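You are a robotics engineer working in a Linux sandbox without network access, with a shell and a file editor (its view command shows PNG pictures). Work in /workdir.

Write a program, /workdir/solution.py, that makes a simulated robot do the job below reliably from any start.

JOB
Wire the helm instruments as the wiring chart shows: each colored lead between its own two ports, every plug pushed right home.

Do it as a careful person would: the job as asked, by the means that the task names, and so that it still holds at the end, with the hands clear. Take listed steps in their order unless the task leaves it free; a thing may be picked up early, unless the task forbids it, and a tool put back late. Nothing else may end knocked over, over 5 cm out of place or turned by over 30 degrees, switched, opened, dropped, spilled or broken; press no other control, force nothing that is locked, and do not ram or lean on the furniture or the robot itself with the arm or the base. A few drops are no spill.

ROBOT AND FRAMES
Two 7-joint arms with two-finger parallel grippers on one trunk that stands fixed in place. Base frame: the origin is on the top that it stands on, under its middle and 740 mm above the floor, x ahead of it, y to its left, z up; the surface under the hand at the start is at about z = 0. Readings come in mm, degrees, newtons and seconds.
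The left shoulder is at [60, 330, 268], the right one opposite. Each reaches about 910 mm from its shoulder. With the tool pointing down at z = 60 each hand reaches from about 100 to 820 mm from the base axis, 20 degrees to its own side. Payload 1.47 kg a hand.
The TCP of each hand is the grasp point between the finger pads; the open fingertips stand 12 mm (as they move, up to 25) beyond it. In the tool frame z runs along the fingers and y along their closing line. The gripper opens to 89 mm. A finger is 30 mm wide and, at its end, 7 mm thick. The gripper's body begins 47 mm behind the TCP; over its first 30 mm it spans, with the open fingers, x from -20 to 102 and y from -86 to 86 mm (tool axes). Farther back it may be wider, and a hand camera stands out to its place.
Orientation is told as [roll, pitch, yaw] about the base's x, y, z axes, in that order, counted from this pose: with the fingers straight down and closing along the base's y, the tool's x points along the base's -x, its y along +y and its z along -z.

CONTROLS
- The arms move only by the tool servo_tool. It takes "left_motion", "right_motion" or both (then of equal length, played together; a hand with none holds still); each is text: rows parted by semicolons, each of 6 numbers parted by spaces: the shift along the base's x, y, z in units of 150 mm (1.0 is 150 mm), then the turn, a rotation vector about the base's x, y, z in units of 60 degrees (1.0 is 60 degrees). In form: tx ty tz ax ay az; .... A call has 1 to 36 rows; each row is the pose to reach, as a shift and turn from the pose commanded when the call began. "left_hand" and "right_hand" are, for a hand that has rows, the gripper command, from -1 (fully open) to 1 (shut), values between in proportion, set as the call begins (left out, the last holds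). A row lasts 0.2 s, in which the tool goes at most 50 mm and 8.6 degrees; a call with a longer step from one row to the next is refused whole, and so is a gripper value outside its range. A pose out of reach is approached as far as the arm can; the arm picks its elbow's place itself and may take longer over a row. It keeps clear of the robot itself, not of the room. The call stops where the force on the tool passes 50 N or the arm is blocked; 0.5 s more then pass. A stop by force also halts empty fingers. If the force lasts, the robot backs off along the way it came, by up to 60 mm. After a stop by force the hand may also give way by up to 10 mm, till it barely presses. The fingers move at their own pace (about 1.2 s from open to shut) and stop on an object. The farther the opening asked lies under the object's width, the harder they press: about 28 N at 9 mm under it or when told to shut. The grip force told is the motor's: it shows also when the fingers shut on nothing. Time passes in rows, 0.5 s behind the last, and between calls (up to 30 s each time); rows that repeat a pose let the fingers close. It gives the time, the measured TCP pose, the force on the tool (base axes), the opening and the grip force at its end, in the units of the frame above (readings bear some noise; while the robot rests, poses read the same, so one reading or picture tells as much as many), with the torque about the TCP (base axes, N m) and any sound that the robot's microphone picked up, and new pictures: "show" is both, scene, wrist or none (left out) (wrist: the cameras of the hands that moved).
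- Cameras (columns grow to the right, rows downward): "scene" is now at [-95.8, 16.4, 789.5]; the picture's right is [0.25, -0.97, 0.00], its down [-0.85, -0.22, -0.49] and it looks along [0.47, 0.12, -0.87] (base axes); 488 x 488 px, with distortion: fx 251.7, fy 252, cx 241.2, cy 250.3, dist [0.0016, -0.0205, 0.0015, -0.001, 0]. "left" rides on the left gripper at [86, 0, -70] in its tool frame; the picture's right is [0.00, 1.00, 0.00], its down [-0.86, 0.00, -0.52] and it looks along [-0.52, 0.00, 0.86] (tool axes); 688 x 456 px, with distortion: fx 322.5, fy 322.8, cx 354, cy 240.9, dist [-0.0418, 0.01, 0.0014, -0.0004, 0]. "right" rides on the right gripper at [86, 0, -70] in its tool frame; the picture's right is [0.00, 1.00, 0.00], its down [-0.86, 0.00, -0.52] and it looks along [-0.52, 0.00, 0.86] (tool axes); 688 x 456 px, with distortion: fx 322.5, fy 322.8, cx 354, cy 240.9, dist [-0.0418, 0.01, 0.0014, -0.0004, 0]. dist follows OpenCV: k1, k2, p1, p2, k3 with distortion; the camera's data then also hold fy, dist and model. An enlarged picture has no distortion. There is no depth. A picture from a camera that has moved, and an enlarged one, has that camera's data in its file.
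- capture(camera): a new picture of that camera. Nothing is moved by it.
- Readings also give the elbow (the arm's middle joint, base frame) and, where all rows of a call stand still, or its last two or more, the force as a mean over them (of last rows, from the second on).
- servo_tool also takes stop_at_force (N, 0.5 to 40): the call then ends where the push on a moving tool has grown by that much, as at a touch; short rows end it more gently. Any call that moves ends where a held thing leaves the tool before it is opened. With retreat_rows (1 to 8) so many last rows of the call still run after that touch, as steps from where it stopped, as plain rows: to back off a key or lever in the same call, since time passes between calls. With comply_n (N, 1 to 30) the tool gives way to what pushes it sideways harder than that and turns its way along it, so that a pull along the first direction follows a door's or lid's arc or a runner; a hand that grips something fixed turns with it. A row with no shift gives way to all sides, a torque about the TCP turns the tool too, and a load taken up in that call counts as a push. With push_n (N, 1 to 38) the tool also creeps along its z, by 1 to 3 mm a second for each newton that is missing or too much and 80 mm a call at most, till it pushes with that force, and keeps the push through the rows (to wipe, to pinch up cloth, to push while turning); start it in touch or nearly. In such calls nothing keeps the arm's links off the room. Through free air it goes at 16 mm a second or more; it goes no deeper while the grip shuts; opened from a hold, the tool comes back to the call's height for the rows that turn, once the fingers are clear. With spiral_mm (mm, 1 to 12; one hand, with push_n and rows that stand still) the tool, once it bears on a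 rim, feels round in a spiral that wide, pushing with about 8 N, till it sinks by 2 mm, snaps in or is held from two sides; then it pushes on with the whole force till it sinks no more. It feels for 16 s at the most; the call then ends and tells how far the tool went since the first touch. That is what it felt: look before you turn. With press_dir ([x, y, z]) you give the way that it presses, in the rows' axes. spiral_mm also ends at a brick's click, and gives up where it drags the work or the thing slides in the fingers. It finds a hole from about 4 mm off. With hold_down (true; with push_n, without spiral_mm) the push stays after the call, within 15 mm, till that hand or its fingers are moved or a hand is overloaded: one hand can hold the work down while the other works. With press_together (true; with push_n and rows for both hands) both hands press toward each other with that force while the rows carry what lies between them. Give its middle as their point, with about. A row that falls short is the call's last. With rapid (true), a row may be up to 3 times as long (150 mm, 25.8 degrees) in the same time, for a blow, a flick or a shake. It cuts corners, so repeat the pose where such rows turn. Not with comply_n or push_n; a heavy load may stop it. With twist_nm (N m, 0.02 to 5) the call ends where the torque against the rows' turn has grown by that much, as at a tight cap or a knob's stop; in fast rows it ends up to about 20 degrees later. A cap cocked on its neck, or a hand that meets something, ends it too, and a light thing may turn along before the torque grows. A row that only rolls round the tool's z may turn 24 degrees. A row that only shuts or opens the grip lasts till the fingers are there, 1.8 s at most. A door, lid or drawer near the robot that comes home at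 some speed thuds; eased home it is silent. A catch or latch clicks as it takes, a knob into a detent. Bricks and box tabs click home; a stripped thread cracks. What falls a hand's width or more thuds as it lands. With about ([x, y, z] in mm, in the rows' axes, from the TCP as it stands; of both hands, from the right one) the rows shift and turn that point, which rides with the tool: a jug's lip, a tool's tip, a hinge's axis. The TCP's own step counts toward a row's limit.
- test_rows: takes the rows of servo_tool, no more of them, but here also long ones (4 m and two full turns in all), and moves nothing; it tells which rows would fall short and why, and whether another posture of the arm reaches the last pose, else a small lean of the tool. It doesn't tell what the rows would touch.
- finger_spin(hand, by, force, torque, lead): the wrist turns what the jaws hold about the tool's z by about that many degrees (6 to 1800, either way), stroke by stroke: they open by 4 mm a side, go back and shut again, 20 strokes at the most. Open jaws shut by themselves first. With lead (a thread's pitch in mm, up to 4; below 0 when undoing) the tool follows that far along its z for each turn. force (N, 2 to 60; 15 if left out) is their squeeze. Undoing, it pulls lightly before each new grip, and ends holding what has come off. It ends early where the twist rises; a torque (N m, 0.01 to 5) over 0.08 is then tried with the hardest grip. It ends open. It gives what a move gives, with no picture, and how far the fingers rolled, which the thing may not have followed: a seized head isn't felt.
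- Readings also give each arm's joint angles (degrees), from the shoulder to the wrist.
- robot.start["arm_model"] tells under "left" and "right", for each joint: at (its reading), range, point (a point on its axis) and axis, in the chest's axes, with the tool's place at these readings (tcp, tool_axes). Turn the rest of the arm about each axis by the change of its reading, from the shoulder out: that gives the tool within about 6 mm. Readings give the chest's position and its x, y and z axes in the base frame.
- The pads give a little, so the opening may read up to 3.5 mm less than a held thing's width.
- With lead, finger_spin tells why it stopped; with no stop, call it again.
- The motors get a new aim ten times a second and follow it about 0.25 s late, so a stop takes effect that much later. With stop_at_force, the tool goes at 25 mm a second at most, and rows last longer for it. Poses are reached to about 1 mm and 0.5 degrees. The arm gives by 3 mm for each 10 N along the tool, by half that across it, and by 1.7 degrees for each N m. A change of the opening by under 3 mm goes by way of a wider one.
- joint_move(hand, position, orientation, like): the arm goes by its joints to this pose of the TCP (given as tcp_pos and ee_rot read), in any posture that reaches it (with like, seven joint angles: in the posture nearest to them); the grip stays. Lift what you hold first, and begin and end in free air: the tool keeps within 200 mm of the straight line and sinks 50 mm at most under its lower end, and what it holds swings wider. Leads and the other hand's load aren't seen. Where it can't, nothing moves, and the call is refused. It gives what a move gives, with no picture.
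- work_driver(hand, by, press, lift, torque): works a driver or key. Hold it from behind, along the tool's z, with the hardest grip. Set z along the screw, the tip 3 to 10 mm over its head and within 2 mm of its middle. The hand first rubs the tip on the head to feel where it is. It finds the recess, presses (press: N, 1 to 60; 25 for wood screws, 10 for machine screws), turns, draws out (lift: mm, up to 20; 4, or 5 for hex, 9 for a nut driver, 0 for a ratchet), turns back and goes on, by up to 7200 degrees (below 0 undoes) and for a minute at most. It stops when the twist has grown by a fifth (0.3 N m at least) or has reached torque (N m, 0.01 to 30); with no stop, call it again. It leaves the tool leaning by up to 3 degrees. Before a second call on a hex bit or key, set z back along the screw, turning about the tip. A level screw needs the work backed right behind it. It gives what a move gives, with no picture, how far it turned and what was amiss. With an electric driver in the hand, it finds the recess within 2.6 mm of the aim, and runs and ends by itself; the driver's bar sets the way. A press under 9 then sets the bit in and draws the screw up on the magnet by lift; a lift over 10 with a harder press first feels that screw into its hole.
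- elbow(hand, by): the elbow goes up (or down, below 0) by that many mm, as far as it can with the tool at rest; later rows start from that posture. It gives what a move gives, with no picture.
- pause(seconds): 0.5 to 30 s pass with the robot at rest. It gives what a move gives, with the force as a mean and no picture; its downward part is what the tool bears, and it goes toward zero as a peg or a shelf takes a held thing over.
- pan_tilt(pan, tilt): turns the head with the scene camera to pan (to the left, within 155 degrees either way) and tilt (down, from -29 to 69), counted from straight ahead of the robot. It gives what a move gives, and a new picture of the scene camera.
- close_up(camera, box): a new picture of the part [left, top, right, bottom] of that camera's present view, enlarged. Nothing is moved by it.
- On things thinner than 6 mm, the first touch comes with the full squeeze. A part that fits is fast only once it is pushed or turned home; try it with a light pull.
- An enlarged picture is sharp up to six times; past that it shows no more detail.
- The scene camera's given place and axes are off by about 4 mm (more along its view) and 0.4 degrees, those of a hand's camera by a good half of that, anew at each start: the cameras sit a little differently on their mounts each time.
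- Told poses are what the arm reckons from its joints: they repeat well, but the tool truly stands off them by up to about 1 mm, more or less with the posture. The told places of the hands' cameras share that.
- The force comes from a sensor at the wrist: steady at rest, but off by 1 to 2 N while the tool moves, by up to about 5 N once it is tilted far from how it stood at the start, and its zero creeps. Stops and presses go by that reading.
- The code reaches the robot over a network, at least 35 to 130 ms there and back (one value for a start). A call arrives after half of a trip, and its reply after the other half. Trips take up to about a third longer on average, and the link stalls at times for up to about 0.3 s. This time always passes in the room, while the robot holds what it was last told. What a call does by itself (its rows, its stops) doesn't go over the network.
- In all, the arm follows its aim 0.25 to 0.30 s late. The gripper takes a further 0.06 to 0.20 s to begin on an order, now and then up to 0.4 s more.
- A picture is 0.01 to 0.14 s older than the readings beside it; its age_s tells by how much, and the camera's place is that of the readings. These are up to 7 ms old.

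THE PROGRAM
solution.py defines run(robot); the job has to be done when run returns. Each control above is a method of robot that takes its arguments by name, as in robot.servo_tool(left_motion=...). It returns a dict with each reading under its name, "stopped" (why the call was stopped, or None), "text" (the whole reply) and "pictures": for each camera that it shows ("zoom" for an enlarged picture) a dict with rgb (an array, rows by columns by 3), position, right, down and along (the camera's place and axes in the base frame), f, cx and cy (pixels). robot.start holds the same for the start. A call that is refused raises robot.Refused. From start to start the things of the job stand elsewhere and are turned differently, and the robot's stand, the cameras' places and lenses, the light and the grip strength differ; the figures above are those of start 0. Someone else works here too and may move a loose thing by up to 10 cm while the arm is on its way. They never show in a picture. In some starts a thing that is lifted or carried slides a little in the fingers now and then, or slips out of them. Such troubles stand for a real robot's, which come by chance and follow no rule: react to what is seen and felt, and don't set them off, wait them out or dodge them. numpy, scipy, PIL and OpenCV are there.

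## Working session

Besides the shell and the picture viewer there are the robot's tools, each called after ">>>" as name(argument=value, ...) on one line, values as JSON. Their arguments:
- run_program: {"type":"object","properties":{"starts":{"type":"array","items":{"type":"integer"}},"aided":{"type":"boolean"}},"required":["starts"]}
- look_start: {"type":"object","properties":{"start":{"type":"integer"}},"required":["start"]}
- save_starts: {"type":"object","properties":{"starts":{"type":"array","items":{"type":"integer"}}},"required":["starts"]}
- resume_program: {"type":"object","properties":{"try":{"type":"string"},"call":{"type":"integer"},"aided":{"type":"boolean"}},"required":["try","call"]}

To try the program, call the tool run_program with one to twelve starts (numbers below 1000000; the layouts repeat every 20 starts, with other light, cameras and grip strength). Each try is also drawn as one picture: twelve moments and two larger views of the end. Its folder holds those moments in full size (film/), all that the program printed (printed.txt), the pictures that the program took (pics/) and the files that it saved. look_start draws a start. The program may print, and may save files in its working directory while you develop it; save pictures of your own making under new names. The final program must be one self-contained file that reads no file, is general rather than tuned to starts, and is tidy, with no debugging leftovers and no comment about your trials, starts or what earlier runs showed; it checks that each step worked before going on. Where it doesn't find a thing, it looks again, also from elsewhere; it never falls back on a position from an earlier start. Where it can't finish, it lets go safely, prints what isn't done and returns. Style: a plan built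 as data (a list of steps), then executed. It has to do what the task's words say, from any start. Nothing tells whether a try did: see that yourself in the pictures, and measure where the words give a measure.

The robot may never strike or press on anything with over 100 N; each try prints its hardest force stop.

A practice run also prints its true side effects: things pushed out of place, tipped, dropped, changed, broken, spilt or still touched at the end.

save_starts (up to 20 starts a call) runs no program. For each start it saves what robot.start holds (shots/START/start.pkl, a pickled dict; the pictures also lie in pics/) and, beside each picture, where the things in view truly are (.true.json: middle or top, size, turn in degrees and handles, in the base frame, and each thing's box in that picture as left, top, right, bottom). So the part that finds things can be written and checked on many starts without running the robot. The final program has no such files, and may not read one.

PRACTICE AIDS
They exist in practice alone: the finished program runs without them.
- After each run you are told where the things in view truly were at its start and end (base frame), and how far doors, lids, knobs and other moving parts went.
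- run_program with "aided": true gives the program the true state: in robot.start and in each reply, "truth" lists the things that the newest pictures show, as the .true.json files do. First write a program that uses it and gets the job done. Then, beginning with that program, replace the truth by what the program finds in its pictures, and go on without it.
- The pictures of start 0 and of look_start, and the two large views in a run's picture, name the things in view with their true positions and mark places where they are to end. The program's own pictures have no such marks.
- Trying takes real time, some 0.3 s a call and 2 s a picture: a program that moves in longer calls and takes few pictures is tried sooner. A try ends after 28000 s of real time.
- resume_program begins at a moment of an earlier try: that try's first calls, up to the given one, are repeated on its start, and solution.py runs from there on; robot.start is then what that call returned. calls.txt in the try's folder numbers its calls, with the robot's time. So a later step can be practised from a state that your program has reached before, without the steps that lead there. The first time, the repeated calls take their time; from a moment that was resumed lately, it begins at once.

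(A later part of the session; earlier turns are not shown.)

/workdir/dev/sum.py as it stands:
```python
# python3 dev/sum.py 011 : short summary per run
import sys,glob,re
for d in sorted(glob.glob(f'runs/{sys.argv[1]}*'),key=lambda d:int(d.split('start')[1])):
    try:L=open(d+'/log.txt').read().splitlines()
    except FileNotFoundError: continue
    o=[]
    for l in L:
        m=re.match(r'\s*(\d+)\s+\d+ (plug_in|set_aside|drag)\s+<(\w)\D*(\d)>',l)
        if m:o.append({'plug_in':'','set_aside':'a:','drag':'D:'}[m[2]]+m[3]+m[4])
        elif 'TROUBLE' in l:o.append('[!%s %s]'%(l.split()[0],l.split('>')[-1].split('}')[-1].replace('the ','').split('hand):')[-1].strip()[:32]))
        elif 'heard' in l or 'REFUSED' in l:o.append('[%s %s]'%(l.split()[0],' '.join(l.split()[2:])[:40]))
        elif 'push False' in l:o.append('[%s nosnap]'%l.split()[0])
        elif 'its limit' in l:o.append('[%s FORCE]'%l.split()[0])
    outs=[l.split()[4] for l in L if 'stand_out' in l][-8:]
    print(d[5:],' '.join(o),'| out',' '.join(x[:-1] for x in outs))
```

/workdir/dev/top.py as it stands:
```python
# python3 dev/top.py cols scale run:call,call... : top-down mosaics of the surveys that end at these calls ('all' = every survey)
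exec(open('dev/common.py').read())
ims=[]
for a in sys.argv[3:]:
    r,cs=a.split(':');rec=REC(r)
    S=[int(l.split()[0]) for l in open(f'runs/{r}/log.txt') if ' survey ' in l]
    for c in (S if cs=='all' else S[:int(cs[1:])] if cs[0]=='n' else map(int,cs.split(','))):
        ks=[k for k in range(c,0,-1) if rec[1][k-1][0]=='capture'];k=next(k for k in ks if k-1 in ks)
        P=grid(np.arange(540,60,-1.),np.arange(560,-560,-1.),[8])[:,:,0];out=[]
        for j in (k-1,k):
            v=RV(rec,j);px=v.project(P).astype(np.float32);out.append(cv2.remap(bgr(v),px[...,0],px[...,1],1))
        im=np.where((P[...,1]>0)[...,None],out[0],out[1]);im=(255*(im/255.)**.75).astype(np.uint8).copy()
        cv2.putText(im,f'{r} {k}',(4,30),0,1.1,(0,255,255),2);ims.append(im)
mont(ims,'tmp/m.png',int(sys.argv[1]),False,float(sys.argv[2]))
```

>>> run_program(starts=[24,26,28,29,30,31,32,35,36,37,38,39], aided=true)

```text
start 24: the program ran to its end; ended at 362 s after 259 calls; force stops 0; side effects: none; picture: runs/014_start24/film.png
truly, at the start (base frame, mm): blue lead middle [284.0, 150.0, 3.0]; blue plug middle [396.0, 228.0, 8.0], turned -82.0 degrees; blue plug middle [412.0, 105.0, 8.0], turned -82.0 degrees; green lead middle [298.0, 424.0, 3.0]; green plug middle [413.0, 497.0, 8.0], turned -85.0 degrees; green plug middle [424.0, 373.0, 8.0], turned -85.0 degrees; red lead middle [258.0, -172.0, 3.0]; red plug middle [391.0, -150.0, 8.0], turned -108.0 degrees; red plug middle [352.0, -268.0, 8.0], turned -108.0 degrees; yellow lead middle [205.0, 34.0, 4.0]; yellow plug middle [320.0, 104.0, 8.0], turned -86.0 degrees; yellow plug middle [327.0, -20.0, 8.0], turned -86.0 degrees
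truly, at the end (base frame, mm): blue lead middle [360.0, 313.0, 21.0]; blue plug middle [467.0, 435.0, 42.0], turned -90.0 degrees; blue plug middle [467.0, 190.0, 42.0], turned -90.0 degrees; green lead middle [356.0, 189.0, 21.0]; green plug middle [467.0, 300.0, 42.0], turned -90.0 degrees; green plug middle [467.0, 80.0, 42.0], turned -90.0 degrees; red lead middle [352.0, -72.0, 21.0]; red plug middle [465.0, 20.0, 42.0], turned -90.0 degrees; red plug middle [465.0, -167.0, 42.0], turned -90.0 degrees; yellow lead middle [352.0, -156.0, 22.0]; yellow plug middle [465.0, -63.0, 42.0], turned -89.0 degrees; yellow plug middle [465.0, -245.0, 42.0], turned -90.0 degrees
t 362 cpu 36 troubles 0

start 26: the program ran to its end; ended at 426 s after 302 calls; force stops 0; side effects: none; picture: runs/014_start26/film.png
truly, at the start (base frame, mm): blue lead middle [240.0, 129.0, 3.0]; blue plug middle [333.0, 229.0, 8.0], turned -70.0 degrees; blue plug middle [375.0, 113.0, 8.0], turned -70.0 degrees; green lead middle [388.0, 216.0, 6.0]; green plug middle [477.0, 306.0, 8.0], turned -65.0 degrees; green plug middle [530.0, 193.0, 8.0], turned -65.0 degrees; red lead middle [206.0, -209.0, 3.0]; red plug middle [342.0, -189.0, 8.0], turned -105.0 degrees; red plug middle [298.0, -304.0, 8.0], turned -110.0 degrees; yellow lead middle [272.0, -84.0, 3.0]; yellow plug middle [371.0, 3.0, 8.0], turned -80.0 degrees; yellow plug middle [403.0, -117.0, 8.0], turned -74.0 degrees
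truly, at the end (base frame, mm): blue lead middle [359.0, 262.0, 23.0]; blue plug middle [467.0, 385.0, 42.0], turned -90.0 degrees; blue plug middle [467.0, 140.0, 42.0], turned -90.0 degrees; green lead middle [357.0, 150.0, 22.0]; green plug middle [467.0, 250.0, 42.0], turned -90.0 degrees; green plug middle [467.0, 30.0, 42.0], turned -90.0 degrees; red lead middle [352.0, -123.0, 21.0]; red plug middle [465.0, -30.0, 42.0], turned -90.0 degrees; red plug middle [465.0, -217.0, 42.0], turned -90.0 degrees; yellow lead middle [352.0, -205.0, 20.0]; yellow plug middle [465.0, -113.0, 42.0], turned -90.0 degrees; yellow plug middle [465.0, -295.0, 42.0], turned -90.0 degrees
t 426 cpu 45 troubles 0

start 28: the program ran to its end; ended at 432 s after 301 calls; force stops 0; side effects: none; picture: runs/014_start28/film.png
truly, at the start (base frame, mm): blue lead middle [236.0, 93.0, 5.0]; blue plug middle [352.0, 164.0, 8.0], turned -86.0 degrees; blue plug middle [362.0, 40.0, 8.0], turned -85.0 degrees; green lead middle [200.0, 202.0, 3.0]; green plug middle [335.0, 226.0, 8.0], turned -107.0 degrees; green plug middle [296.0, 104.0, 8.0], turned -105.0 degrees; red lead middle [284.0, -233.0, 3.0]; red plug middle [418.0, -234.0, 8.0], turned -118.0 degrees; red plug middle [361.0, -344.0, 8.0], turned -118.0 degrees; yellow lead middle [255.0, -10.0, 5.0]; yellow plug middle [388.0, -31.0, 8.0], turned -127.0 degrees; yellow plug middle [313.0, -131.0, 8.0], turned -127.0 degrees
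truly, at the end (base frame, mm): blue lead middle [360.0, 207.0, 20.0]; blue plug middle [467.0, 335.0, 42.0], turned -90.0 degrees; blue plug middle [467.0, 90.0, 42.0], turned -90.0 degrees; green lead middle [356.0, 91.0, 21.0]; green plug middle [467.0, 200.0, 42.0], turned -90.0 degrees; green plug middle [467.0, -20.0, 42.0], turned -90.0 degrees; red lead middle [353.0, -168.0, 20.0]; red plug middle [465.0, -80.0, 42.0], turned -90.0 degrees; red plug middle [465.0, -267.0, 42.0], turned -90.0 degrees; yellow lead middle [354.0, -245.0, 21.0]; yellow plug middle [465.0, -162.0, 42.0], turned -92.0 degrees; yellow plug middle [465.0, -345.0, 42.0], turned -90.0 degrees; wiring chart middle [691.0, 348.0, 186.0], turned -93.0 degrees
t 432 cpu 45 troubles 0

start 29: the program ran to its end; ended at 367 s after 250 calls; force stops 0; side effects: none; picture: runs/014_start29/film.png
truly, at the start (base frame, mm): blue lead middle [279.0, 163.0, 3.0]; blue plug middle [391.0, 237.0, 8.0], turned -83.0 degrees; blue plug middle [408.0, 114.0, 8.0], turned -85.0 degrees; green lead middle [263.0, 424.0, 3.0]; green plug middle [375.0, 501.0, 8.0], turned -82.0 degrees; green plug middle [392.0, 378.0, 8.0], turned -82.0 degrees; red lead middle [222.0, -157.0, 3.0]; red plug middle [356.0, -146.0, 8.0], turned -113.0 degrees; red plug middle [308.0, -261.0, 8.0], turned -113.0 degrees; yellow lead middle [270.0, 173.0, 6.0]; yellow plug middle [417.0, 165.0, 8.0], turned -111.0 degrees; yellow plug middle [331.0, 65.0, 8.0], turned -119.0 degrees
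truly, at the end (base frame, mm): blue lead middle [360.0, 313.0, 21.0]; blue plug middle [467.0, 435.0, 43.0], turned -90.0 degrees; blue plug middle [467.0, 190.0, 42.0], turned -90.0 degrees; green lead middle [356.0, 190.0, 22.0]; green plug middle [467.0, 300.0, 42.0], turned -90.0 degrees; green plug middle [467.0, 80.0, 43.0], turned -90.0 degrees; red lead middle [352.0, -74.0, 21.0]; red plug middle [465.0, 20.0, 42.0], turned -90.0 degrees; red plug middle [465.0, -167.0, 42.0], turned -90.0 degrees; yellow lead middle [352.0, -153.0, 22.0]; yellow plug middle [465.0, -63.0, 43.0], turned -89.0 degrees; yellow plug middle [465.0, -245.0, 42.0], turned -90.0 degrees
t 367 cpu 32 troubles 0

start 30: the program ran to its end; ended at 549 s after 393 calls; force stops 0; side effects: none; picture: runs/014_start30/film.png
truly, at the start (base frame, mm): blue lead middle [230.0, 137.0, 3.0]; blue plug middle [366.0, 137.0, 8.0], turned -117.0 degrees; blue plug middle [310.0, 26.0, 8.0], turned -117.0 degrees; green lead middle [284.0, 366.0, 3.0]; green plug middle [418.0, 347.0, 8.0], turned -125.0 degrees; green plug middle [347.0, 246.0, 8.0], turned -125.0 degrees; red lead middle [266.0, -183.0, 5.0]; red plug middle [390.0, -126.0, 8.0], turned -91.0 degrees; red plug middle [382.0, -250.0, 8.0], turned -94.0 degrees; yellow lead middle [246.0, -125.0, 3.0]; yellow plug middle [370.0, -76.0, 8.0], turned -96.0 degrees; yellow plug middle [359.0, -200.0, 8.0], turned -97.0 degrees
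truly, at the end (base frame, mm): blue lead middle [360.0, 213.0, 20.0]; blue plug middle [467.0, 335.0, 42.0], turned -90.0 degrees; blue plug middle [467.0, 90.0, 42.0], turned -90.0 degrees; green lead middle [356.0, 90.0, 21.0]; green plug middle [467.0, 200.0, 42.0], turned -90.0 degrees; green plug middle [467.0, -20.0, 42.0], turned -90.0 degrees; red lead middle [361.0, -203.0, 23.0]; red plug middle [465.0, -80.0, 42.0], turned -89.0 degrees; red plug middle [465.0, -267.0, 42.0], turned -90.0 degrees; yellow lead middle [353.0, -238.0, 22.0]; yellow plug middle [465.0, -163.0, 42.0], turned -90.0 degrees; yellow plug middle [465.0, -345.0, 42.0], turned -91.0 degrees; wiring chart middle [676.0, 274.0, 186.0], turned -91.0 degrees
t 549 cpu 51 troubles 3

start 31: the program ran to its end; ended at 481 s after 343 calls; force stops 0; side effects: none; picture: runs/014_start31/film.png
truly, at the start (base frame, mm): blue lead middle [274.0, 7.0, 5.0]; blue plug middle [349.0, 123.0, 8.0], turned -57.0 degrees; blue plug middle [407.0, 14.0, 8.0], turned -62.0 degrees; green lead middle [267.0, 288.0, 3.0]; green plug middle [389.0, 348.0, 8.0], turned -91.0 degrees; green plug middle [388.0, 224.0, 8.0], turned -91.0 degrees; red lead middle [205.0, -229.0, 3.0]; red plug middle [339.0, -213.0, 8.0], turned -111.0 degrees; red plug middle [295.0, -329.0, 8.0], turned -111.0 degrees; yellow lead middle [250.0, -19.0, 3.0]; yellow plug middle [362.0, 62.0, 8.0], turned -76.0 degrees; yellow plug middle [374.0, -61.0, 8.0], turned -82.0 degrees
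truly, at the end (base frame, mm): blue lead middle [360.0, 213.0, 21.0]; blue plug middle [467.0, 335.0, 42.0], turned -90.0 degrees; blue plug middle [467.0, 90.0, 43.0], turned -90.0 degrees; green lead middle [356.0, 90.0, 21.0]; green plug middle [467.0, 200.0, 42.0], turned -90.0 degrees; green plug middle [467.0, -20.0, 42.0], turned -90.0 degrees; red lead middle [352.0, -172.0, 21.0]; red plug middle [465.0, -80.0, 42.0], turned -90.0 degrees; red plug middle [465.0, -267.0, 42.0], turned -90.0 degrees; yellow lead middle [352.0, -255.0, 21.0]; yellow plug middle [465.0, -163.0, 42.0], turned -90.0 degrees; yellow plug middle [465.0, -345.0, 42.0], turned -90.0 degrees; wiring chart middle [676.0, 400.0, 186.0], turned -89.0 degrees
t 481 cpu 47 troubles 0

start 32: the program ran to its end; ended at 516 s after 347 calls; force stops 0; side effects: none; picture: runs/014_start32/film.png
truly, at the start (base frame, mm): blue lead middle [248.0, 137.0, 3.0]; blue plug middle [372.0, 194.0, 8.0], turned -92.0 degrees; blue plug middle [367.0, 70.0, 8.0], turned -92.0 degrees; green lead middle [272.0, 225.0, 5.0]; green plug middle [329.0, 348.0, 8.0], turned -52.0 degrees; green plug middle [405.0, 251.0, 8.0], turned -52.0 degrees; red lead middle [252.0, -397.0, 3.0]; red plug middle [309.0, -275.0, 8.0], turned -52.0 degrees; red plug middle [384.0, -374.0, 8.0], turned -52.0 degrees; yellow lead middle [219.0, -44.0, 3.0]; yellow plug middle [342.0, 10.0, 8.0], turned -94.0 degrees; yellow plug middle [334.0, -114.0, 8.0], turned -94.0 degrees
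truly, at the end (base frame, mm): blue lead middle [360.0, 213.0, 20.0]; blue plug middle [467.0, 335.0, 42.0], turned -90.0 degrees; blue plug middle [467.0, 90.0, 42.0], turned -90.0 degrees; green lead middle [356.0, 90.0, 22.0]; green plug middle [466.0, 200.0, 43.0], turned -90.0 degrees; green plug middle [467.0, -20.0, 42.0], turned -90.0 degrees; red lead middle [352.0, -172.0, 21.0]; red plug middle [465.0, -80.0, 42.0], turned -90.0 degrees; red plug middle [465.0, -267.0, 42.0], turned -90.0 degrees; yellow lead middle [352.0, -254.0, 20.0]; yellow plug middle [465.0, -163.0, 42.0], turned -90.0 degrees; yellow plug middle [465.0, -345.0, 42.0], turned -90.0 degrees; wiring chart middle [681.0, 309.0, 186.0], turned -92.0 degrees
t 516 cpu 48 troubles 2

start 35: the program ran to its end; ended at 590 s after 408 calls; force stops 0; side effects: none; picture: runs/014_start35/film.png
truly, at the start (base frame, mm): blue lead middle [233.0, -7.0, 3.0]; blue plug middle [291.0, 104.0, 8.0], turned -59.0 degrees; blue plug middle [378.0, 12.0, 8.0], turned -58.0 degrees; green lead middle [253.0, 363.0, 3.0]; green plug middle [358.0, 449.0, 8.0], turned -78.0 degrees; green plug middle [384.0, 328.0, 8.0], turned -78.0 degrees; red lead middle [263.0, -227.0, 3.0]; red plug middle [342.0, -118.0, 8.0], turned -63.0 degrees; red plug middle [397.0, -229.0, 8.0], turned -63.0 degrees; yellow lead middle [235.0, -29.0, 5.0]; yellow plug middle [328.0, 69.0, 8.0], turned -71.0 degrees; yellow plug middle [367.0, -49.0, 8.0], turned -71.0 degrees
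truly, at the end (base frame, mm): blue lead middle [360.0, 314.0, 21.0]; blue plug middle [467.0, 435.0, 42.0], turned -90.0 degrees; blue plug middle [467.0, 190.0, 42.0], turned -90.0 degrees; green lead middle [356.0, 189.0, 21.0]; green plug middle [467.0, 300.0, 42.0], turned -90.0 degrees; green plug middle [467.0, 80.0, 42.0], turned -90.0 degrees; red lead middle [352.0, -72.0, 21.0]; red plug middle [465.0, 20.0, 42.0], turned -90.0 degrees; red plug middle [465.0, -167.0, 42.0], turned -90.0 degrees; yellow lead middle [352.0, -154.0, 21.0]; yellow plug middle [465.0, -63.0, 42.0], turned -90.0 degrees; yellow plug middle [465.0, -245.0, 42.0], turned -90.0 degrees
t 590 cpu 62 troubles 0

start 36: the program ran to its end; ended at 369 s after 272 calls; force stops 0; side effects: none; picture: runs/014_start36/film.png
truly, at the start (base frame, mm): blue lead middle [246.0, -20.0, 3.0]; blue plug middle [337.0, 83.0, 8.0], turned -72.0 degrees; blue plug middle [379.0, -34.0, 8.0], turned -68.0 degrees; green lead middle [263.0, 307.0, 3.0]; green plug middle [376.0, 383.0, 8.0], turned -83.0 degrees; green plug middle [391.0, 260.0, 8.0], turned -83.0 degrees; red lead middle [287.0, -320.0, 3.0]; red plug middle [348.0, -200.0, 8.0], turned -55.0 degrees; red plug middle [420.0, -301.0, 8.0], turned -55.0 degrees; yellow lead middle [224.0, -55.0, 5.0]; yellow plug middle [355.0, 13.0, 8.0], turned -84.0 degrees; yellow plug middle [331.0, -130.0, 8.0], turned -95.0 degrees
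truly, at the end (base frame, mm): blue lead middle [360.0, 263.0, 21.0]; blue plug middle [467.0, 385.0, 42.0], turned -90.0 degrees; blue plug middle [467.0, 140.0, 42.0], turned -90.0 degrees; green lead middle [356.0, 140.0, 20.0]; green plug middle [467.0, 250.0, 42.0], turned -90.0 degrees; green plug middle [467.0, 30.0, 42.0], turned -90.0 degrees; red lead middle [352.0, -122.0, 21.0]; red plug middle [465.0, -30.0, 42.0], turned -90.0 degrees; red plug middle [465.0, -217.0, 42.0], turned -90.0 degrees; yellow lead middle [352.0, -202.0, 21.0]; yellow plug middle [465.0, -113.0, 42.0], turned -90.0 degrees; yellow plug middle [465.0, -295.0, 42.0], turned -90.0 degrees
t 369 cpu 40 troubles 0

start 37: the program ran to its end; ended at 476 s after 333 calls; force stops 0; side effects: none; picture: runs/014_start37/film.png
truly, at the start (base frame, mm): blue lead middle [234.0, -28.0, 3.0]; blue plug middle [341.0, 55.0, 8.0], turned -79.0 degrees; blue plug middle [364.0, -67.0, 8.0], turned -79.0 degrees; green lead middle [214.0, 169.0, 3.0]; green plug middle [318.0, 258.0, 8.0], turned -77.0 degrees; green plug middle [347.0, 137.0, 8.0], turned -77.0 degrees; red lead middle [278.0, -232.0, 5.0]; red plug middle [413.0, -207.0, 8.0], turned -108.0 degrees; red plug middle [371.0, -328.0, 8.0], turned -104.0 degrees; yellow lead middle [278.0, -212.0, 3.0]; yellow plug middle [391.0, -139.0, 8.0], turned -84.0 degrees; yellow plug middle [402.0, -263.0, 8.0], turned -83.0 degrees; wiring chart middle [684.0, 155.0, 186.0], turned -92.0 degrees
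truly, at the end (base frame, mm): blue lead middle [360.0, 113.0, 20.0]; blue plug middle [467.0, 235.0, 42.0], turned -90.0 degrees; blue plug middle [467.0, -10.0, 42.0], turned -90.0 degrees; green lead middle [356.0, -10.0, 21.0]; green plug middle [467.0, 100.0, 42.0], turned -90.0 degrees; green plug middle [467.0, -120.0, 42.0], turned -90.0 degrees; red lead middle [353.0, -274.0, 21.0]; red plug middle [465.0, -180.0, 42.0], turned -90.0 degrees; red plug middle [465.0, -367.0, 42.0], turned -90.0 degrees; yellow lead middle [354.0, -363.0, 21.0]; yellow plug middle [465.0, -263.0, 42.0], turned -90.0 degrees; yellow plug middle [465.0, -445.0, 42.0], turned -90.0 degrees; wiring chart middle [684.0, 155.0, 186.0], turned -92.0 degrees
t 476 cpu 45 troubles 0

start 38: the program ran to its end; ended at 493 s after 357 calls; force stops 0; side effects: none; picture: runs/014_start38/film.png
truly, at the start (base frame, mm): blue lead middle [259.0, 82.0, 3.0]; blue plug middle [346.0, 186.0, 8.0], turned -67.0 degrees; blue plug middle [395.0, 72.0, 8.0], turned -67.0 degrees; green lead middle [279.0, 325.0, 3.0]; green plug middle [384.0, 411.0, 8.0], turned -78.0 degrees; green plug middle [411.0, 290.0, 8.0], turned -78.0 degrees; red lead middle [204.0, -215.0, 4.0]; red plug middle [338.0, -221.0, 8.0], turned -119.0 degrees; red plug middle [278.0, -328.0, 8.0], turned -120.0 degrees; yellow lead middle [217.0, -110.0, 4.0]; yellow plug middle [349.0, -45.0, 8.0], turned -87.0 degrees; yellow plug middle [322.0, -173.0, 8.0], turned -85.0 degrees
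truly, at the end (base frame, mm): blue lead middle [360.0, 213.0, 20.0]; blue plug middle [467.0, 335.0, 42.0], turned -90.0 degrees; blue plug middle [467.0, 90.0, 42.0], turned -90.0 degrees; green lead middle [356.0, 90.0, 21.0]; green plug middle [467.0, 200.0, 42.0], turned -90.0 degrees; green plug middle [467.0, -20.0, 42.0], turned -90.0 degrees; red lead middle [353.0, -180.0, 21.0]; red plug middle [465.0, -80.0, 42.0], turned -89.0 degrees; red plug middle [465.0, -267.0, 42.0], turned -90.0 degrees; yellow lead middle [352.0, -255.0, 22.0]; yellow plug middle [465.0, -163.0, 42.0], turned -90.0 degrees; yellow plug middle [465.0, -345.0, 42.0], turned -90.0 degrees; wiring chart middle [694.0, 296.0, 186.0], turned -87.0 degrees
t 493 cpu 42 troubles 2

start 39: the program ran to its end; ended at 368 s after 259 calls; force stops 0; side effects: none; picture: runs/014_start39/film.png
truly, at the start (base frame, mm): blue lead middle [253.0, 159.0, 6.0]; blue plug middle [382.0, 117.0, 8.0], turned -135.0 degrees; blue plug middle [295.0, 30.0, 8.0], turned -133.0 degrees; green lead middle [251.0, 240.0, 3.0]; green plug middle [316.0, 362.0, 8.0], turned -52.0 degrees; green plug middle [388.0, 254.0, 8.0], turned -62.0 degrees; red lead middle [184.0, -180.0, 3.0]; red plug middle [316.0, -202.0, 8.0], turned -127.0 degrees; red plug middle [242.0, -302.0, 8.0], turned -127.0 degrees; yellow lead middle [254.0, -41.0, 8.0]; yellow plug middle [371.0, 15.0, 8.0], turned -91.0 degrees; yellow plug middle [369.0, -109.0, 8.0], turned -91.0 degrees
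truly, at the end (base frame, mm): blue lead middle [360.0, 213.0, 20.0]; blue plug middle [467.0, 335.0, 42.0], turned -90.0 degrees; blue plug middle [467.0, 90.0, 42.0], turned -90.0 degrees; green lead middle [356.0, 90.0, 21.0]; green plug middle [467.0, 200.0, 42.0], turned -90.0 degrees; green plug middle [467.0, -20.0, 42.0], turned -90.0 degrees; red lead middle [352.0, -173.0, 22.0]; red plug middle [465.0, -80.0, 42.0], turned -90.0 degrees; red plug middle [465.0, -267.0, 42.0], turned -90.0 degrees; yellow lead middle [355.0, -251.0, 25.0]; yellow plug middle [465.0, -163.0, 42.0], turned -90.0 degrees; yellow plug middle [465.0, -345.0, 42.0], turned -90.0 degrees; wiring chart middle [683.0, 340.0, 186.0], turned -91.0 degrees
t 368 cpu 34 troubles 0
```

```bash
cd /workdir && python3 dev/sum.py 014 | cut -c1-330
```

```text
014_start24 a:y9 r5 r8 y9 y6 a:g4 b0 b2 g4 g1 | out -0.1 -0.0 -0.3 -0.0 -0.3 0.0 0.0 0.0
014_start26 a:r5 y9 y6 r5 r8 a:b2 a:b0 g4 g1 b0 D:b0 b0 b2 | out 0.0 0.1 -0.0 -0.0 -0.1 -0.1 -0.1 -0.0
014_start28 a:y9 r5 r8 y9 a:b0 y6 g4 a:g1 b0 b2 D:b2 b2 g1 | out -0.0 -0.0 -0.0 0.0 0.0 0.2 -0.0 0.0
014_start29 r5 r8 [65 nosnap] y9 y6 a:g4 b0 b2 g4 g1 | out -0.2 -0.1 -0.2 -0.2 -0.5 -0.2 -0.1 0.0
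014_start30 a:g1 a:g4 b0 b2 g4 g1 a:y6 a:y9 r5 r8 y9 a:y9 D:y9 y9 D:y9 [!249 neither plug nor its cable can b] y9 D:y9 [!260 neither plug nor its cable can b] y6 [!274 plug does not sit right in finge] y9 D:y9 y9 [333 nosnap] [342 nosnap] y6 | out -0.0 0.0 -0.0 -0.1 -0.0 -0.1 -0.0 0.4
014_start31 a:y9 r5 r8 a:g4 a:g1 b0 b2 D:b2 a:y6 D:y6 b2 y9 [235 nosnap] y6 g4 g1 | out -0.0 -0.0 -0.0 -0.1 -0.1 -0.0 -0.0 0.3
014_start32 a:r5 a:r8 y9 y6 r5 r8 a:g4 b0 D:b0 b0 D:b0 [!188 neither plug nor its cable can b] a:b2 g4 D:g4 [!217 neither plug nor its cable can b] b2 b0 [268 nosnap] g4 g1 | out -0.0 0.1 -0.0 0.0 -0.0 0.0 -0.0 -0.0
014_start35 a:r5 a:r8 y9 y6 a:g1 a:g4 b0 r5 D:r5 r5 r8 a:b2 b2 D:b2 b2 g4 D:g4 g4 D:g4 g4 g1 | out 0.0 0.0 -0.1 -0.0 -0.0 -0.1 0.1 0.1
014_start36 a:r5 a:r8 y9 y6 a:b0 g4 g1 b0 b2 r5 r8 | out -0.0 0.1 0.0 0.0 -0.0 -0.0 -0.1 -0.0
014_start37 a:g4 b0 a:y9 a:b2 b2 a:y6 g4 D:g4 g4 g1 r5 r8 y9 y6 D:y6 y6 | out 0.0 0.0 -0.0 -0.0 0.0 -0.0 0.0 0.1
014_start38 a:g4 b0 b2 g4 [!92 plug does not sit right in finge] g1 g4 a:y9 r5 r8 y9 [226 heard: pop] y6 [283 nosnap] [!292 plug came out of its port] r8 a:r8 D:r8 r8 | out -0.0 -0.0 -0.1 -0.1 0.0 -0.0 0.0 0.2
014_start39 a:r5 y9 y6 r5 r8 a:g4 b0 b2 g4 g1 | out 0.2 -0.1 -0.2 -0.3 -0.1 -0.0 -0.2 -0.0
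```

```bash
cd /workdir && mkdir -p tmp/src_014 && cp src/* tmp/src_014/ && for s in 30 32 38; do grep " survey " runs/014_start$s/log.txt | awk '{printf $1" "}'; echo; done
```

```text
19 34 48 69 93 120 144 160 174 197 226 240 251 262 282 305 350 
19 33 47 71 94 120 143 157 180 190 207 219 244 276 301 
19 34 56 80 100 125 151 168 193 215 240 300 313 
```

```bash
cd /workdir && python3 dev/top.py 4 0.42 014_start30:174,197,226,240,282,305,350 014_start32:143,157,180,207,244,276 014_start38:151,168,193,215,240,300,313
```

```text
(no output)
```

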